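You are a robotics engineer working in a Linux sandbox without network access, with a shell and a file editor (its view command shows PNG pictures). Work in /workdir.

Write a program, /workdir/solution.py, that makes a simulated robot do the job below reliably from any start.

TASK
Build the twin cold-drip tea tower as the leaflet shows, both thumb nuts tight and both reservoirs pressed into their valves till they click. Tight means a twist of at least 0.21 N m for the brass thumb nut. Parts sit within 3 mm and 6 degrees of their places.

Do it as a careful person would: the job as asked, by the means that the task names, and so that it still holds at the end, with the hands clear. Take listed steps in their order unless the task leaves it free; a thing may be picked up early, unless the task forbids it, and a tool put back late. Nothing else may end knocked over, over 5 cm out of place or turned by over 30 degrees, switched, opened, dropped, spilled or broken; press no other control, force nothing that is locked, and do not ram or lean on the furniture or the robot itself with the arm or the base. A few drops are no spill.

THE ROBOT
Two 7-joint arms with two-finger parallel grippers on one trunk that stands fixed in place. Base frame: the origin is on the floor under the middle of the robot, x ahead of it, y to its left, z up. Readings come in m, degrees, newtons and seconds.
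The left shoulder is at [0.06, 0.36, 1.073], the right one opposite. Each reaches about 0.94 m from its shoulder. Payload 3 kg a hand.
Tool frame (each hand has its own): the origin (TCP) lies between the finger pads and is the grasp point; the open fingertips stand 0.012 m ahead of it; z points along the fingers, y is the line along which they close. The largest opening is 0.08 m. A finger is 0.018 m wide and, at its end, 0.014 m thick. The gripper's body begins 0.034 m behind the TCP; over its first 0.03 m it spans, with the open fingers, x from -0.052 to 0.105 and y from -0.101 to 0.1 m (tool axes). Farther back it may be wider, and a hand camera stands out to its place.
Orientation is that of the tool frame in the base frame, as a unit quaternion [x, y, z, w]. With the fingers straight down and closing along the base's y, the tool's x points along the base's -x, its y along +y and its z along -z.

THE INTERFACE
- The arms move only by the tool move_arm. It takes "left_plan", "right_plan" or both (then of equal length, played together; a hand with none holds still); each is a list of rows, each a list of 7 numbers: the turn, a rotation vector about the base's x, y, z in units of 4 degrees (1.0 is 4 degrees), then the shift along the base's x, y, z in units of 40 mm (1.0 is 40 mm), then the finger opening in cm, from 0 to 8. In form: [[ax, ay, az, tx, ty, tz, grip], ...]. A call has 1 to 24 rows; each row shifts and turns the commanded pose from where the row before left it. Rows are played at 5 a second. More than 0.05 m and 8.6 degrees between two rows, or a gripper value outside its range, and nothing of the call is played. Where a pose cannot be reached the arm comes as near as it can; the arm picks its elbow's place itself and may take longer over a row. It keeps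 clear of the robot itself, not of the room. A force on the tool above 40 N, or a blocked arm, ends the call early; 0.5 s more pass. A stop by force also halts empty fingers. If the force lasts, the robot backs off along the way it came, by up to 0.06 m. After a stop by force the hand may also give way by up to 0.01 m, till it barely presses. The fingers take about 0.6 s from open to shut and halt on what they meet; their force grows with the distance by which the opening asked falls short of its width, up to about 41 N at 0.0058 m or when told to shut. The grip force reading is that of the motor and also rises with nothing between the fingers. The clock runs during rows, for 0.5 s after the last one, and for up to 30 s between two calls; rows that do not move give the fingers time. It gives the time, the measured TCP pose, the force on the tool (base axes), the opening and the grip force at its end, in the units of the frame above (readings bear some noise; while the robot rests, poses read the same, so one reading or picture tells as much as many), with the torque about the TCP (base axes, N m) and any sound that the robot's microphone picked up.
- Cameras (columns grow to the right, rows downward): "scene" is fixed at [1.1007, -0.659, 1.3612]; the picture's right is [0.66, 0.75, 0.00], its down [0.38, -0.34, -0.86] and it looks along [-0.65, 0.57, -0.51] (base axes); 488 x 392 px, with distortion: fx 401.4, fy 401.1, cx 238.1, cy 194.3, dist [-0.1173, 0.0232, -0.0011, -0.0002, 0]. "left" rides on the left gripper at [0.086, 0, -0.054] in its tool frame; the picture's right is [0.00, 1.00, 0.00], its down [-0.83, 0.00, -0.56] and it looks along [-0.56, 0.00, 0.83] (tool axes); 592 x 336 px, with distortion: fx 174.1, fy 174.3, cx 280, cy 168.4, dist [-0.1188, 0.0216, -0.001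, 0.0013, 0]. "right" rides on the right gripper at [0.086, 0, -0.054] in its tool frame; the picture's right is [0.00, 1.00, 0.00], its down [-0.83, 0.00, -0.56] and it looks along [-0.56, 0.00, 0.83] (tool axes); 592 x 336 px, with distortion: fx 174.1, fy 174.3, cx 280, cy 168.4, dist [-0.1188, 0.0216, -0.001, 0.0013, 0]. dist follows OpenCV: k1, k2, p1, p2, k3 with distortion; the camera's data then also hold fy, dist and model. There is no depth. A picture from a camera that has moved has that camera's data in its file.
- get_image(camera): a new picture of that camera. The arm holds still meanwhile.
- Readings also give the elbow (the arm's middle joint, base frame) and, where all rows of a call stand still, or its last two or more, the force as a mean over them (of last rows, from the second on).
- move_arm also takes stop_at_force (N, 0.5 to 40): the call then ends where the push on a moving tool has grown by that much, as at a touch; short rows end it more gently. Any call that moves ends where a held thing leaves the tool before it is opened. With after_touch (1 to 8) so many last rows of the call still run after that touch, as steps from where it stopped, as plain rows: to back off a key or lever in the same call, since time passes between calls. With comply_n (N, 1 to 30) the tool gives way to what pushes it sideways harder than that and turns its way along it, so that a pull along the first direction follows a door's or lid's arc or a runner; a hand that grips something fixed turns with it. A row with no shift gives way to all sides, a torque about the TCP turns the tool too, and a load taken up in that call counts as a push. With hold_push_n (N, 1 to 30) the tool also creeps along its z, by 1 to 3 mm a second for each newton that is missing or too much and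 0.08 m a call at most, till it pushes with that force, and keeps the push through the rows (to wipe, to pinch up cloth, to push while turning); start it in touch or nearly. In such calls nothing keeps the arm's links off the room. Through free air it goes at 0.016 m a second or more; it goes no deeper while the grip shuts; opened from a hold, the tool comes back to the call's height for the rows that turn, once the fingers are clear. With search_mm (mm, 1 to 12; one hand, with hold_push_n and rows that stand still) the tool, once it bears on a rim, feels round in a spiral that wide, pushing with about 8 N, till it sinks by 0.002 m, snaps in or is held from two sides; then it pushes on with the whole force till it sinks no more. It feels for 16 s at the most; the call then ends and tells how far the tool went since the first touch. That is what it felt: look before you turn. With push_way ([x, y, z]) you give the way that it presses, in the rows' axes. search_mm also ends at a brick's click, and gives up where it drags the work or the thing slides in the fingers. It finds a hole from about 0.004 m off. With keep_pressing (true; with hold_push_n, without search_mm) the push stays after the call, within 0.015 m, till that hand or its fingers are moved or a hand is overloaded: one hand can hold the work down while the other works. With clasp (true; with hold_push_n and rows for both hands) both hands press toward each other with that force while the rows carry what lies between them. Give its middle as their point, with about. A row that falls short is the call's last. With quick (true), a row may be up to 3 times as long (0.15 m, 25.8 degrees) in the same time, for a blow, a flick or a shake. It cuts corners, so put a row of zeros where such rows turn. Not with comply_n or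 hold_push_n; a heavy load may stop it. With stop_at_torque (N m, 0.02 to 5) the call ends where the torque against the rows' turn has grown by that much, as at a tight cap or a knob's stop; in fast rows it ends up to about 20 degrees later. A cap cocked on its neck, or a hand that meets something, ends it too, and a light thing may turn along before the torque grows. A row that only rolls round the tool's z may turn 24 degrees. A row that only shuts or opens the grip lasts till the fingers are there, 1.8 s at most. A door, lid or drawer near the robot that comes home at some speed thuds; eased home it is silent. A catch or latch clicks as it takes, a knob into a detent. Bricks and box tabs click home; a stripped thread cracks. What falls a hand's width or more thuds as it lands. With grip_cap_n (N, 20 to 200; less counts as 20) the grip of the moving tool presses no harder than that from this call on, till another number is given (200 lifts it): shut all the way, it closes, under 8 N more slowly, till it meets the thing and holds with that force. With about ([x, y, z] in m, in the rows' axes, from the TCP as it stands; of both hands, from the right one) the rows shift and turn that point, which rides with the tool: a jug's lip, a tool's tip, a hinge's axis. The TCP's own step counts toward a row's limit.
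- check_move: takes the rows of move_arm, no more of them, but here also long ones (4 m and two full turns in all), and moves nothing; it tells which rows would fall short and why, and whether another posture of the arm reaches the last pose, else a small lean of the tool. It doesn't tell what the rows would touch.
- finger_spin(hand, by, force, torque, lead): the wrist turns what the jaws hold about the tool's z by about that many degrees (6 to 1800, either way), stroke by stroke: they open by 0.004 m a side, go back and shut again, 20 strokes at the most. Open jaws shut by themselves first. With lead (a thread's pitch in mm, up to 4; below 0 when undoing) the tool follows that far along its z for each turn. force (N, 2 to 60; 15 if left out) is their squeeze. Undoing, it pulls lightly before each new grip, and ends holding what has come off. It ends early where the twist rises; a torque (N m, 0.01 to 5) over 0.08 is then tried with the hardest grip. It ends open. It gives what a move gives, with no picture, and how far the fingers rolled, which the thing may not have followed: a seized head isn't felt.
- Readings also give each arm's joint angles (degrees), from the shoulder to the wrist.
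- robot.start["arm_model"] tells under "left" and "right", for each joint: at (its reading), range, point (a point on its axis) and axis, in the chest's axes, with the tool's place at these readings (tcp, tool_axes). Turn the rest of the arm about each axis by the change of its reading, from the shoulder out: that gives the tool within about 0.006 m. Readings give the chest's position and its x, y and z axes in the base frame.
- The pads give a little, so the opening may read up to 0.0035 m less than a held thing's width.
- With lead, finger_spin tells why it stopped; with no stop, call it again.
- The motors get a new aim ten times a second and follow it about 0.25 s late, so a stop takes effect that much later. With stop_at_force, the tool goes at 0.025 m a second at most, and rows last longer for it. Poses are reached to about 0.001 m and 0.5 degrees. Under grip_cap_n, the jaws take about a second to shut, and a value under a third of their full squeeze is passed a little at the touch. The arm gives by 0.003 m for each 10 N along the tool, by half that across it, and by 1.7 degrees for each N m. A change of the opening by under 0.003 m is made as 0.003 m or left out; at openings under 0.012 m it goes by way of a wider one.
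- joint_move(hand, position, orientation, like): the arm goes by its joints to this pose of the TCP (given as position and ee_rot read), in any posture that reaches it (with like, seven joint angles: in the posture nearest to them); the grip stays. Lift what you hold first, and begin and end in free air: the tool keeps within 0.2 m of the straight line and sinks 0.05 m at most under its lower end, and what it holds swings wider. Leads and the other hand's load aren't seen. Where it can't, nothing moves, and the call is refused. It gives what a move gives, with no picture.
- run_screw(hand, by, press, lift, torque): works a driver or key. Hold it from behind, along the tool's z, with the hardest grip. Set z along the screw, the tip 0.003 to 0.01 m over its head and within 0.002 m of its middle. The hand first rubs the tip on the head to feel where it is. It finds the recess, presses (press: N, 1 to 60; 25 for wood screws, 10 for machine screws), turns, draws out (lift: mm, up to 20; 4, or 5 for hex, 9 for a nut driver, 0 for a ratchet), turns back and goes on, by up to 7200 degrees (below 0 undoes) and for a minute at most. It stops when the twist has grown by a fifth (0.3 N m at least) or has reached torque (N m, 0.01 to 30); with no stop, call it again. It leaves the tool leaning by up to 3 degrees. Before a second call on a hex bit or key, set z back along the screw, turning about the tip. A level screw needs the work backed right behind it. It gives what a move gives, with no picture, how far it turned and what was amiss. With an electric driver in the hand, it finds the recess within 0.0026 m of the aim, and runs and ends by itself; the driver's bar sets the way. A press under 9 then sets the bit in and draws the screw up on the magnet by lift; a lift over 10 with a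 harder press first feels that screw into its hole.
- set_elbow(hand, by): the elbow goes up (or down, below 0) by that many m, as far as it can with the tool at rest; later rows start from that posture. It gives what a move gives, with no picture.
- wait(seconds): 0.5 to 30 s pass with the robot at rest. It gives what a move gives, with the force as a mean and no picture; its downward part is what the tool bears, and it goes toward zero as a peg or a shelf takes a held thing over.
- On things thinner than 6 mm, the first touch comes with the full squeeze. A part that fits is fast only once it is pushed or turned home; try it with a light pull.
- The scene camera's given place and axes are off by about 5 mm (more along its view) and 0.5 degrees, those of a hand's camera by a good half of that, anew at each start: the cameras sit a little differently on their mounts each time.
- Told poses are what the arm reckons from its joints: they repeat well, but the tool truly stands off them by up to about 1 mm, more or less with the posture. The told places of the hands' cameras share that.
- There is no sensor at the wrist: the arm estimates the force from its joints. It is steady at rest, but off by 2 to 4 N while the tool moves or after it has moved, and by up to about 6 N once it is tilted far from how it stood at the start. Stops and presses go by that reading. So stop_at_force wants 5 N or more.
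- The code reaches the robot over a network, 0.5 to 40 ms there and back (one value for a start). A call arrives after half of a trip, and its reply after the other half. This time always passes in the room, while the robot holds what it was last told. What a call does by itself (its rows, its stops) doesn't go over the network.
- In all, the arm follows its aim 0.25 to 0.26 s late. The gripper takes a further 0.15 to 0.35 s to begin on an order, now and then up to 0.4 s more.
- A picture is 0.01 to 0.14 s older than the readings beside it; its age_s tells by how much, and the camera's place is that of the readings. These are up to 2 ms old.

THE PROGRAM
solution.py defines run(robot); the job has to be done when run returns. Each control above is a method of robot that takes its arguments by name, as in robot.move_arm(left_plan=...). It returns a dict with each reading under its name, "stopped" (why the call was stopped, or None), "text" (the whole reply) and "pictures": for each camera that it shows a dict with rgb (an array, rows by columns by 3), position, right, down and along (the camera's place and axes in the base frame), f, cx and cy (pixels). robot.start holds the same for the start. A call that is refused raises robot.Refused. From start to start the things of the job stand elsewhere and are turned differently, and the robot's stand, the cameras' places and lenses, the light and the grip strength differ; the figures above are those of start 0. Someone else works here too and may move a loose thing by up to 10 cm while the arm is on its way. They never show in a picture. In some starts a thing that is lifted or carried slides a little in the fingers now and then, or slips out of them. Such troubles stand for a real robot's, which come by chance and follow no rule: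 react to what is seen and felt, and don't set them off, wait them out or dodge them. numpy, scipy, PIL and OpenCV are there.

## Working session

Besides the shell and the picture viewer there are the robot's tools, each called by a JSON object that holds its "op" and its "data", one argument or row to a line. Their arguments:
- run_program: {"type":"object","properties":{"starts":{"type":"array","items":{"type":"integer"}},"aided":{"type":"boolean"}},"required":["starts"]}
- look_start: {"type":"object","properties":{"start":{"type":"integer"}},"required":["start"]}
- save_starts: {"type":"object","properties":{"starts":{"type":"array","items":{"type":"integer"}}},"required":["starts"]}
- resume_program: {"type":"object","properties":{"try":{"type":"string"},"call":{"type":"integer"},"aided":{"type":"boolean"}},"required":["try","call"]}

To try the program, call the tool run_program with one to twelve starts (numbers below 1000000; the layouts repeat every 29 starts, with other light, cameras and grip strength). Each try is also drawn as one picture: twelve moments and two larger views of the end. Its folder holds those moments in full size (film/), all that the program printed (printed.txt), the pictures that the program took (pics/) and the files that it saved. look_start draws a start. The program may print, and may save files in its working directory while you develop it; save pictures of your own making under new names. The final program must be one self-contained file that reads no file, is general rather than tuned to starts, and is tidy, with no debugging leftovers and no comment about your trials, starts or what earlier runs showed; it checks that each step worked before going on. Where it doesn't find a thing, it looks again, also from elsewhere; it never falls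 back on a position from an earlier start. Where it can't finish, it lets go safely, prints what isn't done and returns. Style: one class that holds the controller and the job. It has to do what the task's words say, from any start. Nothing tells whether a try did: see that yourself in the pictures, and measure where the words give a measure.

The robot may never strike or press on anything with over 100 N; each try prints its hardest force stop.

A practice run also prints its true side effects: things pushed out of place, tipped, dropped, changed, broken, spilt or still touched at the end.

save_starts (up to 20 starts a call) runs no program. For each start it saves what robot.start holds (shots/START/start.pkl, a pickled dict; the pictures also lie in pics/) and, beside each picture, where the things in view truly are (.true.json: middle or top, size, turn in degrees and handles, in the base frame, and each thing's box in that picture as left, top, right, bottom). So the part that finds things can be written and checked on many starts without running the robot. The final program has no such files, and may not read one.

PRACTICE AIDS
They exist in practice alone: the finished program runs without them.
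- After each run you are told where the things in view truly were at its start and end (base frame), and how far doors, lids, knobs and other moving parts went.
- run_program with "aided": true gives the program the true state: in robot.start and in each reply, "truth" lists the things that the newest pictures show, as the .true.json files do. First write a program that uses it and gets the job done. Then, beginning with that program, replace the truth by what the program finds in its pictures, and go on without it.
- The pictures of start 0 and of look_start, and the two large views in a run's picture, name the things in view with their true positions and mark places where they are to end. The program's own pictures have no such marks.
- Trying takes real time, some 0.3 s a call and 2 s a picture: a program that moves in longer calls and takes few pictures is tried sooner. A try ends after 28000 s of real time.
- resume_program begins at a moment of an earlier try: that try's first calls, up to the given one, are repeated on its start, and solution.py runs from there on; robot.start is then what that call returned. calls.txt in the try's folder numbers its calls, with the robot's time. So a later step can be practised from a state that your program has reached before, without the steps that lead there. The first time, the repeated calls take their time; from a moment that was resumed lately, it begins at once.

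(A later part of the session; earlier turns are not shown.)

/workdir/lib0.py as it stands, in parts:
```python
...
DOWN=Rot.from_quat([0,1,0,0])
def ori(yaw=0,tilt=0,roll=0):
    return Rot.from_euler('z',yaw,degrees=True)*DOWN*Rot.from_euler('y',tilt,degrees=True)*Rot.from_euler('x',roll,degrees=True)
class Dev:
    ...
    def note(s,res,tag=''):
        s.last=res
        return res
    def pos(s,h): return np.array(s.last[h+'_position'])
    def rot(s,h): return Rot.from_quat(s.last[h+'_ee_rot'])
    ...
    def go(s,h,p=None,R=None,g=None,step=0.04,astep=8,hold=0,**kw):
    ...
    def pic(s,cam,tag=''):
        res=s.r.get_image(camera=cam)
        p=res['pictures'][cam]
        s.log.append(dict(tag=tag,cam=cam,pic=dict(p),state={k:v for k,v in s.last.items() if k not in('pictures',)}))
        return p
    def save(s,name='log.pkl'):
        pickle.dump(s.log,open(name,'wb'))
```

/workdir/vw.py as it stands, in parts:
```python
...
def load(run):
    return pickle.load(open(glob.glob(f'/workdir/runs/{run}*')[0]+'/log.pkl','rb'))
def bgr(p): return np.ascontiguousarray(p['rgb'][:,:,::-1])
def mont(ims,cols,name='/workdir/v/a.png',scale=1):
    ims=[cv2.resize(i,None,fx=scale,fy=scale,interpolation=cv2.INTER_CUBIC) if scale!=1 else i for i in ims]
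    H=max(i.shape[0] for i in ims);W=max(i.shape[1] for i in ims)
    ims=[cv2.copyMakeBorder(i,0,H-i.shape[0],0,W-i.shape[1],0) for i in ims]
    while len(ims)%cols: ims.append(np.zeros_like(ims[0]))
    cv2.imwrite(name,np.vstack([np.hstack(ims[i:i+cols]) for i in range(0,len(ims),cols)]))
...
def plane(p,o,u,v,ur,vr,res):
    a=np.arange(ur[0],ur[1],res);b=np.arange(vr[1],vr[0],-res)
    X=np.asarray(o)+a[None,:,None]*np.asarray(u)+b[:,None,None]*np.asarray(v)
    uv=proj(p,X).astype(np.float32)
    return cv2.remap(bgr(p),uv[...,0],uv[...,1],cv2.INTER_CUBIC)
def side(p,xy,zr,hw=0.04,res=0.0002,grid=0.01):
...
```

View /workdir/v/a.png

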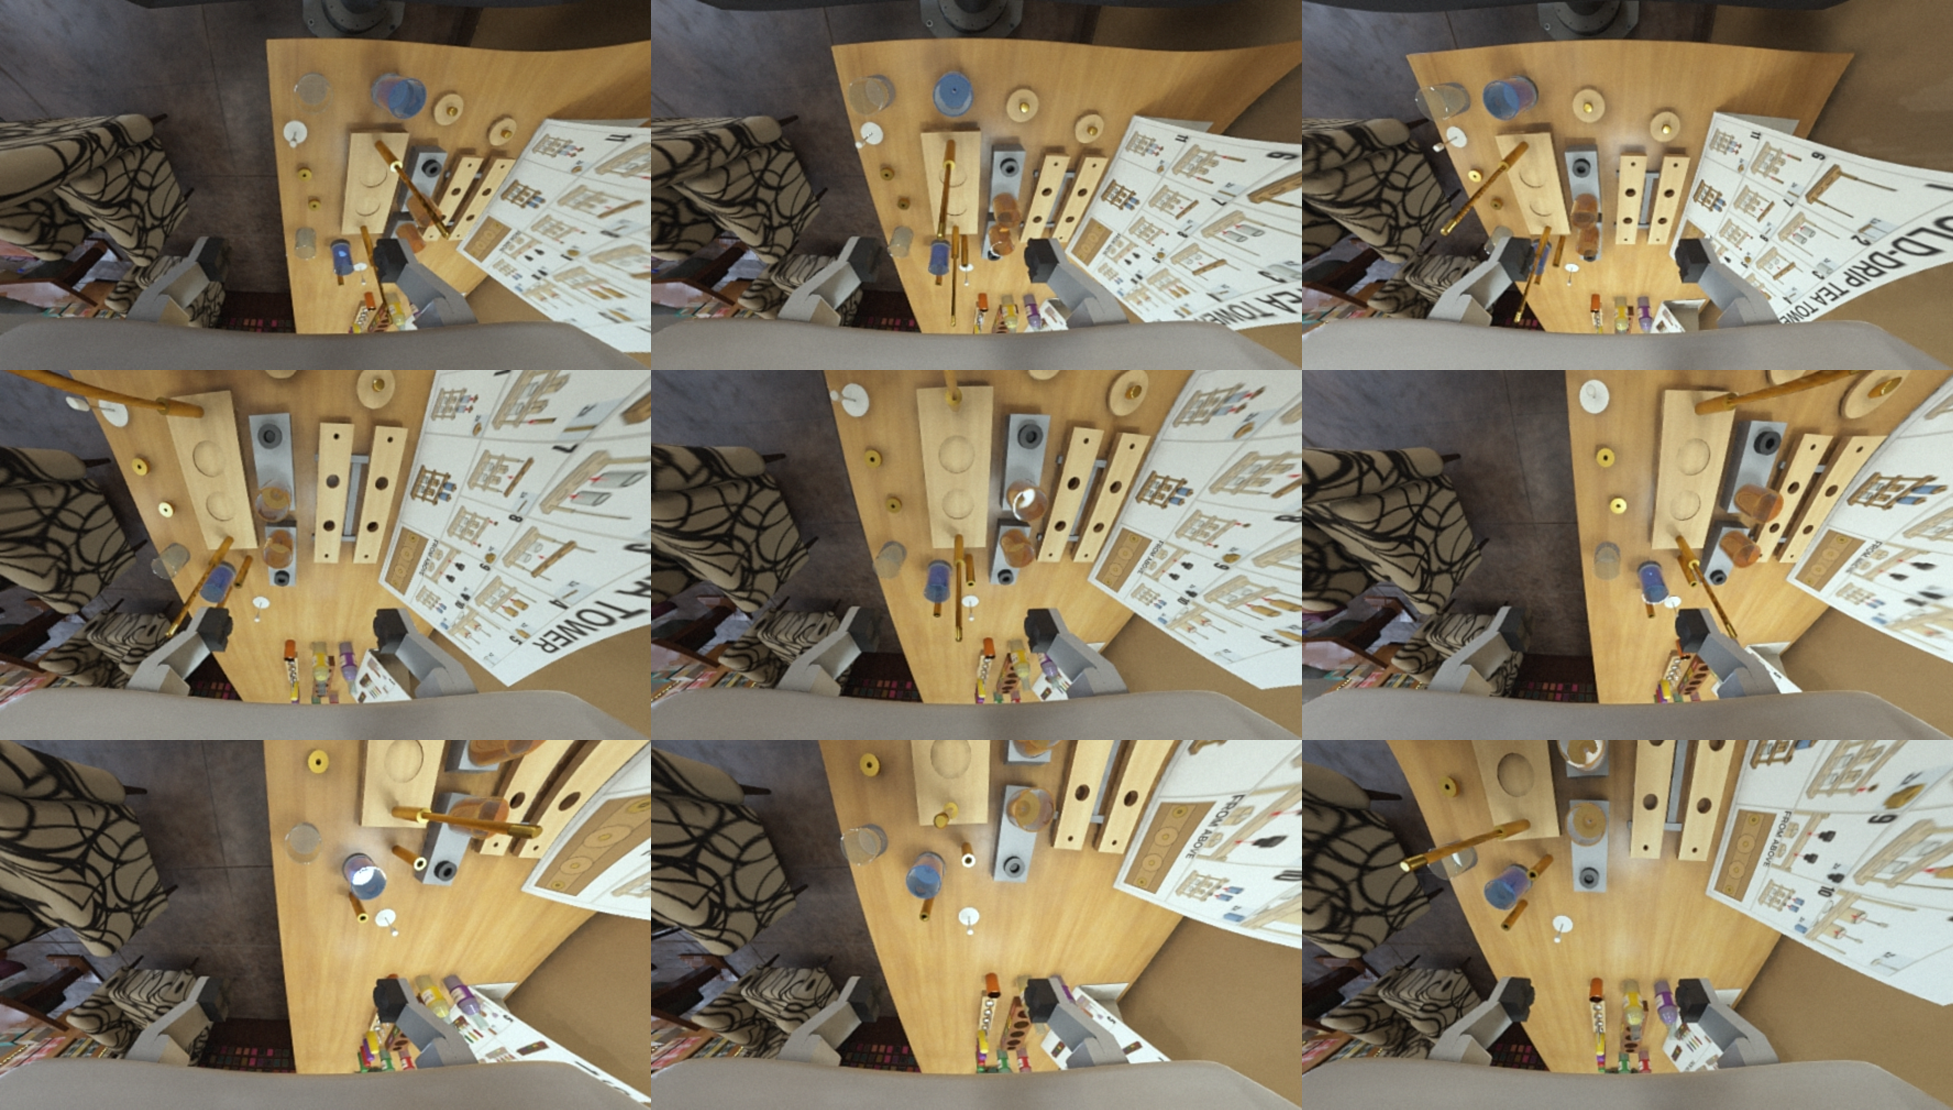

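View /workdir/v/b.png

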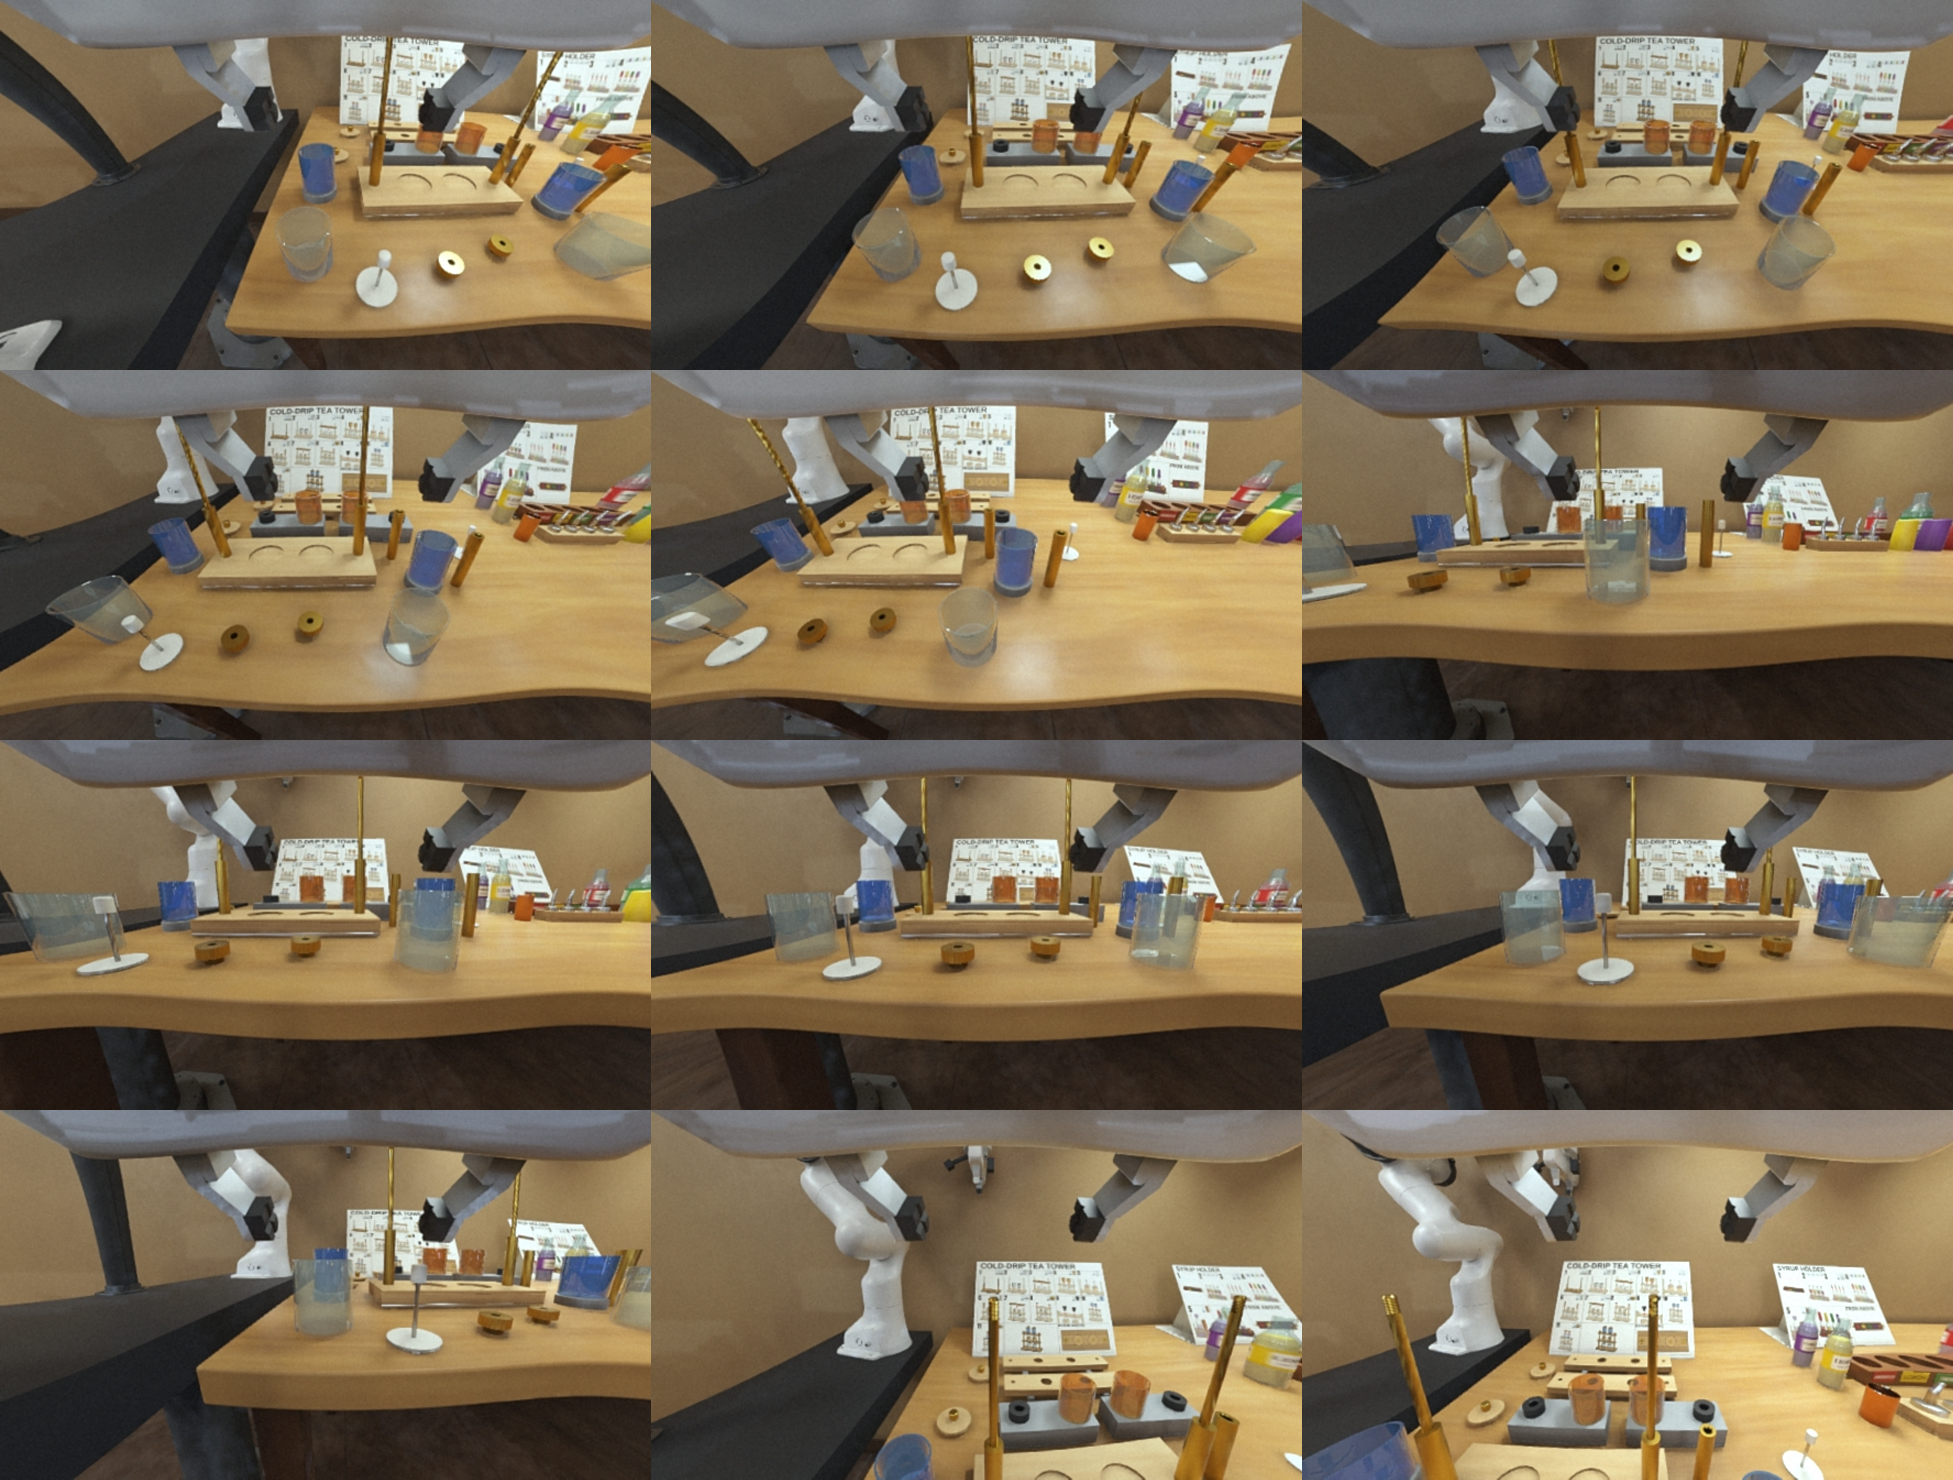

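```bash
cd /workdir; cat >> vw.py <<'E'
def og(p,z,xr,yr,res=0.0005):
    im=plane(p,[0,0,z],[1,0,0],[0,1,0],xr,yr,res)
    for x in np.arange(np.ceil(xr[0]/.02)*.02,xr[1],.02):
        c=int(round((x-xr[0])/res)); cv2.line(im,(c,0),(c,8),(0,255,0)); cv2.putText(im,f'{x*1000:.0f}',(c-10,20),0,0.35,(0,255,0))
    for y in np.arange(np.ceil(yr[0]/.02)*.02,yr[1],.02):
        c=int(round((yr[1]-y)/res)); cv2.line(im,(0,c),(8,c),(0,255,0)); cv2.putText(im,f'{y*1000:.0f}',(10,c+4),0,0.35,(0,255,0))
    return im
def hs(ims):
    H=max(i.shape[0] for i in ims); return np.hstack([cv2.copyMakeBorder(i,0,H-i.shape[0],0,2,0) for i in ims])
def vs(ims):
    W=max(i.shape[1] for i in ims); return np.vstack([cv2.copyMakeBorder(i,0,2,0,W-i.shape[1],0) for i in ims])
E
rm v/a.png v/b.png; python3 - <<'E'
from vw import *
L=load('005')
top=[l['pic'] for l in L if l['tag']=='top']
low=[l['pic'] for l in L if l['tag']=='low']
rod=[l['pic'] for l in L if l['tag']=='rod' and l['cam']!='scene']
a=og(top[4],0.768,(0.36,0.68),(-0.13,0.01))
b=og(top[3],0.767,(0.40,0.72),(0.1,0.27))
c=og(top[1],0.82,(0.24,0.40),(-0.12,0.02))
d=og(top[7],0.82,(0.63,0.79),(-0.17,-0.03))
s=[side(low[4],(0.386,-0.223),(0.73,0.82),0.03),side(low[3],(0.475,-0.206),(0.73,0.82),0.025),side(low[0],(0.673,-0.205),(0.73,0.82),0.035),side(low[0],(0.783,-0.106),(0.73,0.84),0.02)]
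t=[side(rod[0],(0.404,-0.064),(0.91,1.0),0.02),side(rod[1],(0.62,-0.056),(0.91,1.0),0.02),side(low[3],(0.404,-0.064),(0.73,0.87),0.04,0.0003),side(low[0],(0.71,-0.1),(0.73,0.84),0.04,0.00025)]
cv2.imwrite('v/a.png',hs([vs([a,b,hs([c,d])]),vs([hs(s),hs(t)])]))
E
```

```text
(no output)
```

View /workdir/v/a.png

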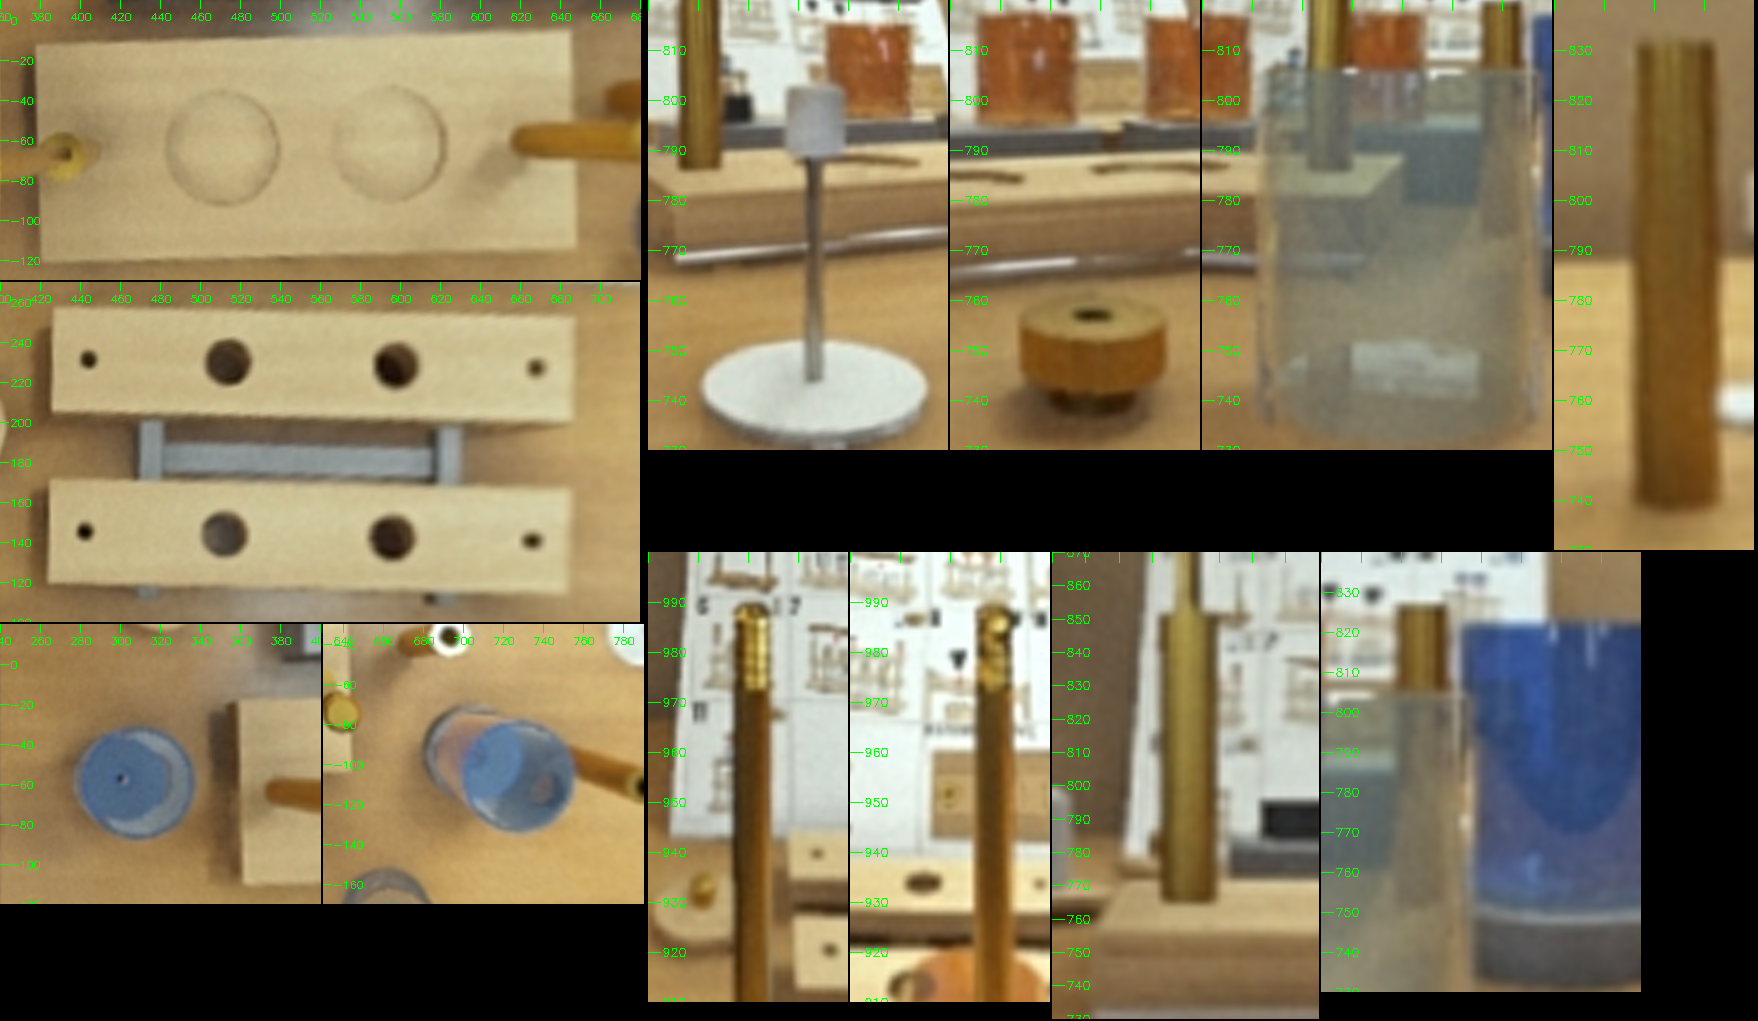

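```bash
cd /workdir; cat lib0.py > solution.py; cat >> solution.py <<'E'
def run(robot):
    d=Dev(robot)
    L,R='left','right'
    d.go(R,[0.47,-0.28,1.2]); d.go(L,[0.5,0.12,1.2])
    d.go(R,[0.45,-0.16,1.32],ori(90,-60)); d.show(R)
    for yaw in (0,-45,-90,-135,-180):
        d.go(L,[0.5,0.12,1.2],ori(yaw),hold=1); d.pic(R,'hand'); 
    d.go(L,[0.5,0.12,1.2],ori(-90))
    for g in (6,4,2,0):
        d.go(L,g=g,hold=4); d.show(L); d.pic(L,'fing')
    d.go(L,g=8,hold=3)
    def show(xy,z,yaw,op,name,bot):
        d.go(L,[xy[0],xy[1],1.08],ori(yaw),g=op)
        d.go(L,[xy[0],xy[1],z+0.05],ori(yaw),hold=1); d.pic(L,name+' pre')
        d.go(L,[xy[0],xy[1],z],ori(yaw),step=0.02); d.show(L,name)
        d.go(L,g=0,hold=3,grip_cap_n=20); d.show(L,name); d.pic(L,name+' grasp')
        d.go(L,[xy[0],xy[1],z+0.05],ori(yaw),step=0.01)
        d.go(L,[xy[0],xy[1],1.1],ori(yaw))
        d.go(L,[0.5,0.12,1.2],ori(-90)); d.show(L,name); d.pic(L,name+' held')
        d.go(R,[0.5,0.12-0.135+0.074,1.2-bot+0.069],ori(90,-75),hold=1); d.show(R); d.pic(R,name+' side')
        d.go(R,[0.5,0.12-0.135+0.074,1.2-bot+0.02],ori(90,-75),hold=1); d.pic(R,name+' under')
        d.go(R,[0.5,-0.12,1.22],ori(90,-75))
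        d.go(L,[xy[0],xy[1],1.1],ori(yaw))
        d.go(L,[xy[0],xy[1],z+0.05],ori(yaw),hold=1); d.pic(L,name+' back')
        d.go(L,[xy[0],xy[1],z+0.001],ori(yaw),step=0.005,stop_at_force=8); d.show(L,name)
        d.go(L,g=op,hold=3)
        d.go(L,[xy[0],xy[1],1.08],ori(yaw))
    d.go(R,[0.5,-0.12,1.22],ori(90,-75))
    show((0.333,0.064),0.768,-70,4,'lid',0.025)
    show((0.53,0.05),0.822,-90,8,'brew',0.055)
    show((0.308,-0.056),0.812,-10,8,'res',0.055)
    show((0.44,0.048),0.79,-30,5,'valve',0.03)
    d.save()
E
```

```text
(no output)
```

{"op": "run_program", "data": {
  "starts": [0]
}}

```text
start 0: the program ran to its end; ended at 143 s after 108 calls; force stops 0; side effects: none; picture: runs/006_start0/film.png
truly, at the start (base frame, m): tower base middle [0.512, -0.06, 0.865], turned 2.0 degrees; tower shelf middle [0.553, 0.146, 0.759], turned -1.0 degrees; glass beaker middle [0.308, -0.19, 0.773], turned 11.0 degrees; amber brew glass middle [0.53, 0.05, 0.791], turned 2.0 degrees; white filter middle [0.386, -0.223, 0.772], turned -7.0 degrees; brass spacer middle [0.689, -0.034, 0.786], turned 0.0 degrees; black drip valve middle [0.44, 0.048, 0.77], turned 2.0 degrees; wooden lid middle [0.333, 0.064, 0.754], turned -79.0 degrees; tower shelf middle [0.555, 0.232, 0.759], turned -1.0 degrees; glass beaker middle [0.673, -0.205, 0.773], turned -126.0 degrees; amber brew glass middle [0.623, 0.05, 0.791], turned -3.0 degrees; white filter middle [0.836, -0.026, 0.772], turned 119.0 degrees; brass spacer middle [0.783, -0.106, 0.786], turned -17.0 degrees; black drip valve middle [0.713, 0.046, 0.77], turned -3.0 degrees; wooden lid middle [0.371, 0.205, 0.754], turned -9.0 degrees; brass thumb nut middle [0.475, -0.206, 0.748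], turned 32.0 degrees
truly, at the end (base frame, m): tower base middle [0.512, -0.06, 0.865], turned 2.0 degrees; tower shelf middle [0.553, 0.146, 0.759], turned -1.0 degrees; glass beaker middle [0.308, -0.19, 0.773], turned 11.0 degrees; amber brew glass middle [0.53, 0.05, 0.791], turned 1.0 degrees; white filter middle [0.386, -0.223, 0.772], turned -7.0 degrees; brass spacer middle [0.689, -0.034, 0.786], turned 0.0 degrees; black drip valve middle [0.441, 0.047, 0.77], turned 1.0 degrees; wooden lid middle [0.333, 0.065, 0.754], turned -79.0 degrees; tower shelf middle [0.555, 0.232, 0.759], turned -1.0 degrees; glass beaker middle [0.673, -0.205, 0.773], turned -126.0 degrees; amber brew glass middle [0.623, 0.05, 0.791], turned -3.0 degrees; white filter middle [0.836, -0.026, 0.772], turned 119.0 degrees; brass spacer middle [0.783, -0.106, 0.786], turned -17.0 degrees; black drip valve middle [0.713, 0.046, 0.77], turned -3.0 degrees; wooden lid middle [0.371, 0.205, 0.754], turned -9.0 degrees; brass thumb nut middle [0.475, -0.206, 0.748], turned 32.0 degrees
 43.2 p [0.4993, 0.119, 1.2001] rv [  0.1   0.1 -89.8] F [-0.5, 1.3, 1.3] M [-0.02, -0.06, 0.05] w 0.0151 gf 17.8 stop None 
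 t 45.0 p [0.4991, 0.0594, 1.2437] rv [ 58.5 -58.2  75.6] F [-1.9, -4.7, 4.5] M [-0.35, -0.2, -0.19] w 0.0799 gf 0.1 stop None 
lid t 54.9 p [0.3329, 0.0644, 0.7687] rv [  0.2  -0.2 -70.2] F [0.2, -0.1, 2.0] M [0.12, 0.16, 0.11] w 0.0151 gf 18.5 stop None 
brew t 64.7 p [0.5296, 0.0498, 0.8226] rv [  0.1  -0.1 -89.8] F [-0.8, 1.9, 3.3] M [-0.02, -0.04, 0.11] w 0.0799 gf 0.0 stop None 
brew t 67.4 p [0.53, 0.0499, 0.8223] rv [  0.1  -0.1 -89.8] F [-1.7, 2.3, 3.1] M [-0.12, -0.05, 0.13] w 0.0536 gf 20.4 stop None 
brew t 72.0 p [0.5002, 0.1195, 1.2002] rv [  0.1  -0.1 -90.2] F [1.0, 2.6, 0.5] M [-0.15, 0.15, -0.06] w 0.0536 gf 19.8 stop None 
 t 73.8 p [0.4998, 0.0596, 1.2139] rv [ 58.3 -58.   75.5] F [-2.3, -4.6, 2.2] M [-0.14, -0.25, -0.27] w 0.0799 gf 0.1 stop None 
brew t 82.4 p [0.5301, 0.0503, 0.8231] rv [ -0.5  -0.1 -90.2] F [2.2, 0.4, 2.3] M [0.03, 0.38, 0.15] w 0.0536 gf 20.5 stop None 
res t 91.6 p [0.3087, -0.0565, 0.8122] rv [ -0.1  -0.1 -10.1] F [-0.9, 2.7, 1.6] M [-0.14, -0.05, 0.12] w 0.0799 gf 0.1 stop None 
res t 94.1 p [0.309, -0.0563, 0.8122] rv [ -0.1  -0.1 -10.1] F [-0.3, 2.1, 1.4] M [-0.18, 0.03, 0.2] w 0.0554 gf 19.8 stop None 
res t 100.0 p [0.5003, 0.1204, 1.2008] rv [  0.   -0.1 -89.8] F [0.9, -0.1, 2.4] M [-0.02, 0.21, 0.11] w 0.0554 gf 19.8 stop None 
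 t 101.9 p [0.5002, 0.0596, 1.2138] rv [ 57.7 -58.1  75.8] F [-1.1, -4.3, 3.5] M [-0.32, -0.16, -0.14] w 0.0799 gf 0.1 stop None 
res t 112.2 p [0.3088, -0.0555, 0.8126] rv [  0.2   0.2 -10.2] F [-0.3, 1.2, 2.0] M [-0.17, 0.1, 0.02] w 0.0554 gf 19.8 stop stopped in row 10 (left hand): the force on the tool changed by as much as was asked; the commanded pose now lies on the row's line, as far along as the tool got 
valve t 120.6 p [0.4401, 0.0489, 0.7904] rv [  0.1  -0.1 -30. ] F [-1.4, 1.3, 4.5] M [-0.04, -0.06, -0.1] w 0.0497 gf 0.1 stop None 
valve t 122.9 p [0.4401, 0.0487, 0.7903] rv [ -0.3   0.  -30. ] F [-1.1, 1.0, 4.5] M [-0.07, 0.01, -0.11] w 0.0335 gf 20.0 stop None 
valve t 128.5 p [0.5001, 0.1199, 1.2] rv [ -0.1  -0.3 -90. ] F [0.0, 0.6, 2.6] M [-0.13, 0.06, 0.02] w 0.0335 gf 20.5 stop None 
 t 130.2 p [0.4993, 0.0592, 1.2387] rv [ 58.2 -58.2  75.8] F [-2.7, -3.7, 3.9] M [-0.35, -0.15, -0.28] w 0.0799 gf 0.1 stop None 
valve t 139.7 p [0.4403, 0.0479, 0.7917] rv [  0.2  -0.1 -30.3] F [0.8, 2.1, 2.8] M [-0.16, -0.01, 0.08] w 0.0335 gf 20.4 stop None
```

```bash
cd /workdir; rm v/a.png; python3 - <<'E'
from vw import *
L=load('006')
G={l['tag']:l for l in L}
r=[];r2=[];r3=[]
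for n in('lid','brew','res','valve'):
    l=G[n+' side'];tp=np.array(l['state']['left_position']);print(n,tp)
    r.append(side(l['pic'],tp[:2],(1.12,1.22),0.04))
    r2.append(side(G[n+' under']['pic'],tp[:2],(1.12,1.19),0.04))
    r3.append(cv2.resize(bgr(G[n+' back']['pic'])[90:320,170:400],(400,400),interpolation=cv2.INTER_CUBIC))
cv2.imwrite('v/a.png',vs([hs(r),hs(r2),hs(r3)]))
H=[l for l in L if l['tag']=='hand']
r=[side(l['pic'],l['state']['left_position'][:2],(1.17,1.52),0.16,0.00055,0.02) for l in H]
r.append(cv2.resize(bgr([l for l in L if l['tag']=='fing'][2]['pic'])[190:330,210:350],(580,580),interpolation=cv2.INTER_CUBIC))
mont(r,3,'v/b.png')
E
```

```text
lid [0.4992 0.1194 1.2   ]
brew [0.4998 0.1197 1.1998]
res [0.4998 0.1205 1.2004]
valve [0.4999 0.1202 1.2001]
```

View /workdir/v/a.png

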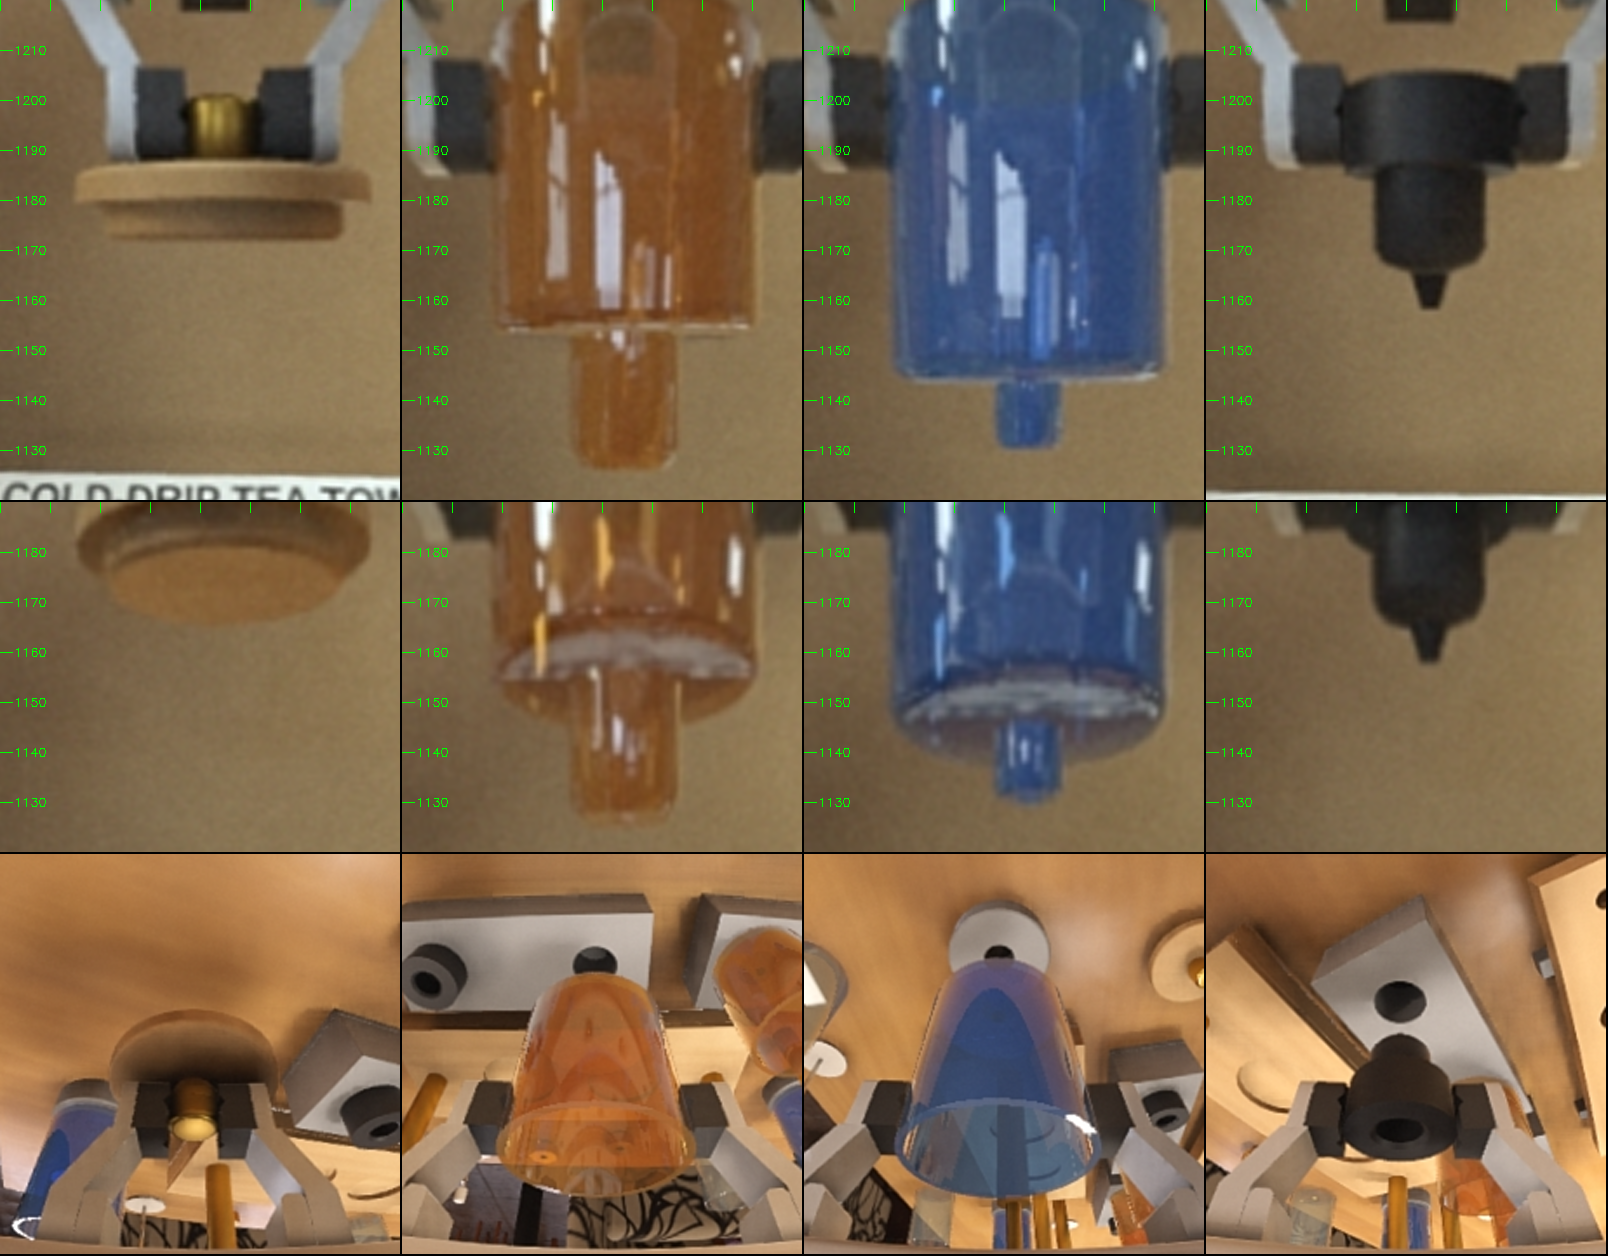

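View /workdir/v/b.png

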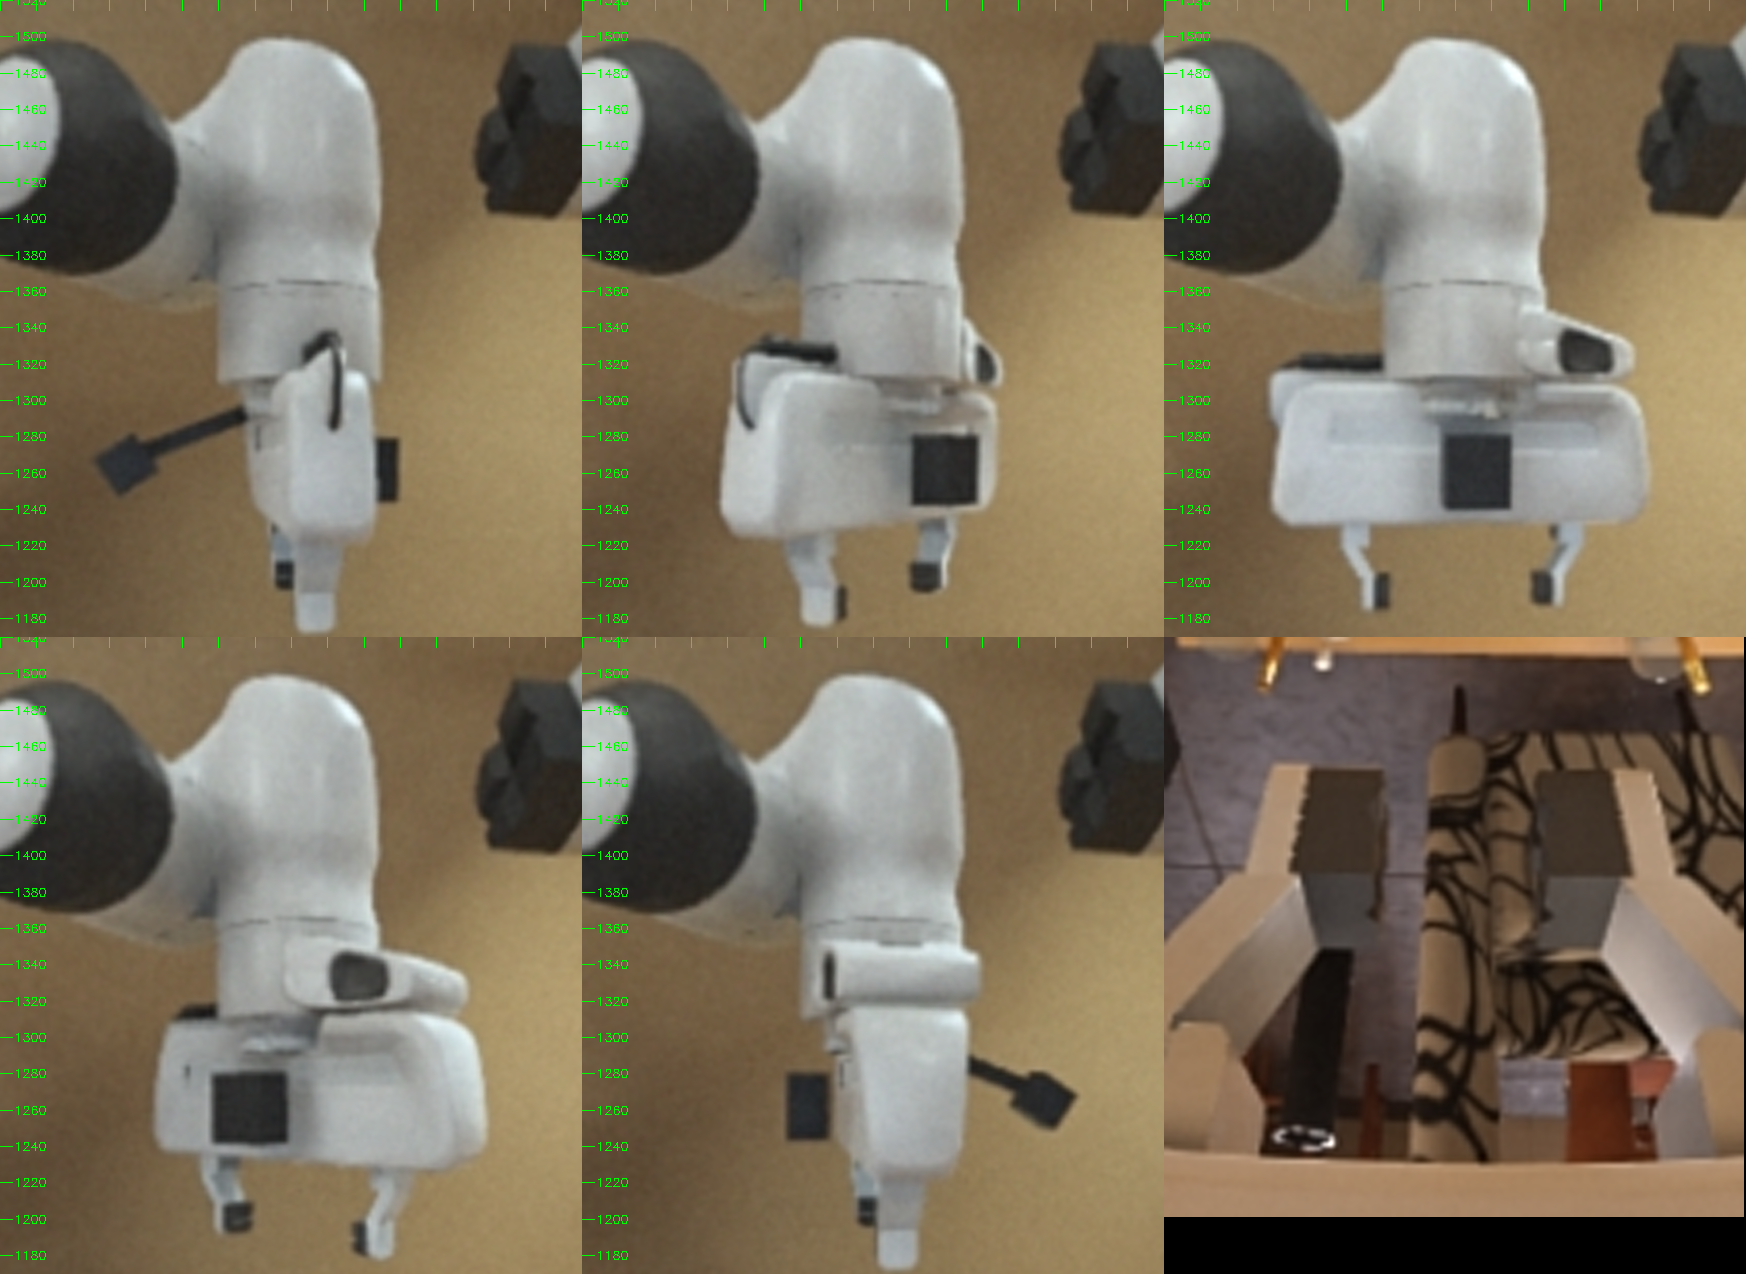

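```bash
cd /workdir; python3 - <<'E'
import pickle, numpy as np
from scipy.spatial.transform import Rotation as Rot
np.set_printoptions(precision=4,suppress=True,linewidth=200)
for s in [0,1,2,5,9,17,23]:
    st=pickle.load(open(f'shots/{s}/start.pkl','rb'))
    for h in('left','right'):
        p=st['pictures'][h]; C=np.array(st['chest axes']).T; A=C@np.array(st['arm_model'][h]['tool_axes']).T
        R=Rot.from_quat(st[h+'_ee_rot']).as_matrix()
        M=R.T@np.c_[p['right'],p['down'],p['along']]
        print(s,h,R.T@(p['position']-st[h+'_position']),M[:,2],M[:,0],p['f'],p['fy'],p['cx'],p['cy'],p['dist'],st[h+'_position'])
from vw import *
Ms=[];ts=[]
for l in load('005')+load('006'):
    if l['cam']=='scene':continue
    h=l['cam'];p=l['pic'];st=l['state'];R=Rot.from_quat(st[h+'_ee_rot']).as_matrix()
    Ms.append(Rot.from_matrix(R.T@np.c_[p['right'],p['down'],p['along']]).as_euler('xyz',degrees=True));ts.append(R.T@(p['position']-st[h+'_position']))
print(np.median(Ms,0),np.std(Ms,0),np.median(ts,0)*1000,np.std(ts,0)*1000)
E
cat lib0.py > solution.py; cat >> solution.py <<'E'
def run(robot):
    d=Dev(robot); h='right'
    d.go('left',[0.33,0.3,1.25])
    cmd=d.pos(h).copy()
    def rel(v,n=1,hold=0,yaw=0,**kw):
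        nonlocal cmd
        v=np.array(v,float); cmd=cmd+v
        r=d.note(robot.move_arm(right_plan=[[0,0,yaw/n/4]+[float(x) for x in v/n/0.04]+[8]]*n+[[0]*6+[8]]*hold,**kw))
        rep('mv',v*1000,n)
    def rep(*a):
        print(*a,'t',d.last['t'],'err',np.round((d.pos(h)-cmd)*1000,1),'rv',np.round((d.rot(h)*DOWN.inv()).as_rotvec(degrees=True),2),'F',d.last[h+'_wrist_force'],d.last[h+'_moment'][2],d.last['stopped'])
    def w(t):
        d.note(robot.wait(seconds=t)); rep('wait')
    w(0.5)
    rel([0.1,0.2,0.05],7); w(0.5); w(1); w(2)
    for i in range(3): rel([0.0003,0,0])
    for i in range(3): rel([0,-0.0003,0])
    for i in range(3): rel([0,0,0],yaw=0.15)
    for i in range(4): rel([0,0,-0.004],2)
    rel([0,0,0.016],2); w(1)
    for i in range(3): rel([0,0,-0.004],2,stop_at_force=6)
    rel([-0.1,0,0.05],4,yaw=30); w(1)
    rel([0.086,0,0],3); w(1)
    rel([0,0,-0.05],3); w(1)
    print(d.last['text'])
    print(robot.check_move(right_plan=[[0,0,0,8,0,-5,8]])['text'])
    print(robot.get_image(camera='right').keys())
E
```

```text
0 left [ 0.0856  0.0009 -0.0542] [-0.5626 -0.001   0.8266] [-0.0004  1.      0.0011] 174.1 174.3 280.0 168.4 [-0.1188  0.0216 -0.001   0.0013  0.    ] [0.5846, 0.1714, 1.0611]
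0 right [ 0.0852  0.0007 -0.0543] [-0.5637 -0.0005  0.826 ] [-0.0002  1.      0.0004] 174.1 174.3 280.0 168.4 [-0.1188  0.0216 -0.001   0.0013  0.    ] [0.4741, -0.279, 1.0549]
1 left [ 0.0867  0.001  -0.0541] [-0.5619 -0.0008  0.8272] [-0.0003  1.      0.0008] 174.1 174.3 280.0 168.4 [-0.1188  0.0216 -0.001   0.0013  0.    ] [0.6517, 0.2138, 1.0279]
1 right [ 0.0862  0.0015 -0.0546] [-0.5617 -0.0003  0.8273] [0.0004 1.     0.0005] 174.1 174.3 280.0 168.4 [-0.1188  0.0216 -0.001   0.0013  0.    ] [0.5415, -0.2609, 1.0125]
2 left [ 0.0857 -0.0002 -0.0543] [-0.5628 -0.0007  0.8266] [-0.0001  1.      0.0007] 174.1 174.3 280.0 168.4 [-0.1188  0.0216 -0.001   0.0013  0.    ] [0.6311, 0.26, 1.0451]
2 right [ 0.0852 -0.0001 -0.0544] [-0.5627 -0.0004  0.8267] [-0.0004  1.      0.0001] 174.1 174.3 280.0 168.4 [-0.1188  0.0216 -0.001   0.0013  0.    ] [0.489, -0.2096, 1.001]
5 left [ 0.086  -0.0011 -0.0544] [-0.5611 -0.0006  0.8278] [-0.0004  1.      0.0003] 174.1 174.3 280.0 168.4 [-0.1188  0.0216 -0.001   0.0013  0.    ] [0.5693, 0.1221, 0.99]
5 right [ 0.0861 -0.0013 -0.0545] [-0.5611 -0.0005  0.8278] [-0.0003  1.      0.0003] 174.1 174.3 280.0 168.4 [-0.1188  0.0216 -0.001   0.0013  0.    ] [0.5744, -0.3153, 1.0484]
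9 left [ 0.0861  0.0007 -0.0541] [-0.5633  0.0012  0.8264] [ 0.      1.     -0.0015] 174.1 174.3 280.0 168.4 [-0.1188  0.0216 -0.001   0.0013  0.    ] [0.6514, 0.2339, 1.0618]
9 right [ 0.0857  0.0011 -0.0548] [-0.5624  0.0015  0.8268] [-0.0012  1.     -0.0027] 174.1 174.3 280.0 168.4 [-0.1188  0.0216 -0.001   0.0013  0.    ] [0.4486, -0.2658, 1.0223]
17 left [ 0.087   0.0002 -0.0542] [-0.5624  0.0002  0.8269] [ 0.0001  1.     -0.0003] 174.1 174.3 280.0 168.4 [-0.1188  0.0216 -0.001   0.0013  0.    ] [0.5118, 0.2169, 1.0926]
17 right [ 0.0873  0.0007 -0.0545] [-0.5623 -0.0006  0.827 ] [-0.0004  1.      0.0005] 174.1 174.3 280.0 168.4 [-0.1188  0.0216 -0.001   0.0013  0.    ] [0.4644, -0.2304, 1.0007]
23 left [ 0.0858  0.0008 -0.054 ] [-0.5633  0.0009  0.8264] [ 0.001   1.     -0.0004] 174.1 174.3 280.0 168.4 [-0.1188  0.0216 -0.001   0.0013  0.    ] [0.5255, 0.1737, 1.0729]
23 right [ 0.0858  0.0008 -0.0544] [-0.5627  0.0004  0.8266] [0.001  1.     0.0002] 174.1 174.3 280.0 168.4 [-0.1188  0.0216 -0.001   0.0013  0.    ] [0.4663, -0.2355, 1.0224]
[-34.2509  -0.0325  89.9988] [0.0576 0.0765 0.0625] [ 85.5274   0.6409 -54.0491] [0.6868 0.8941 0.3368]
```

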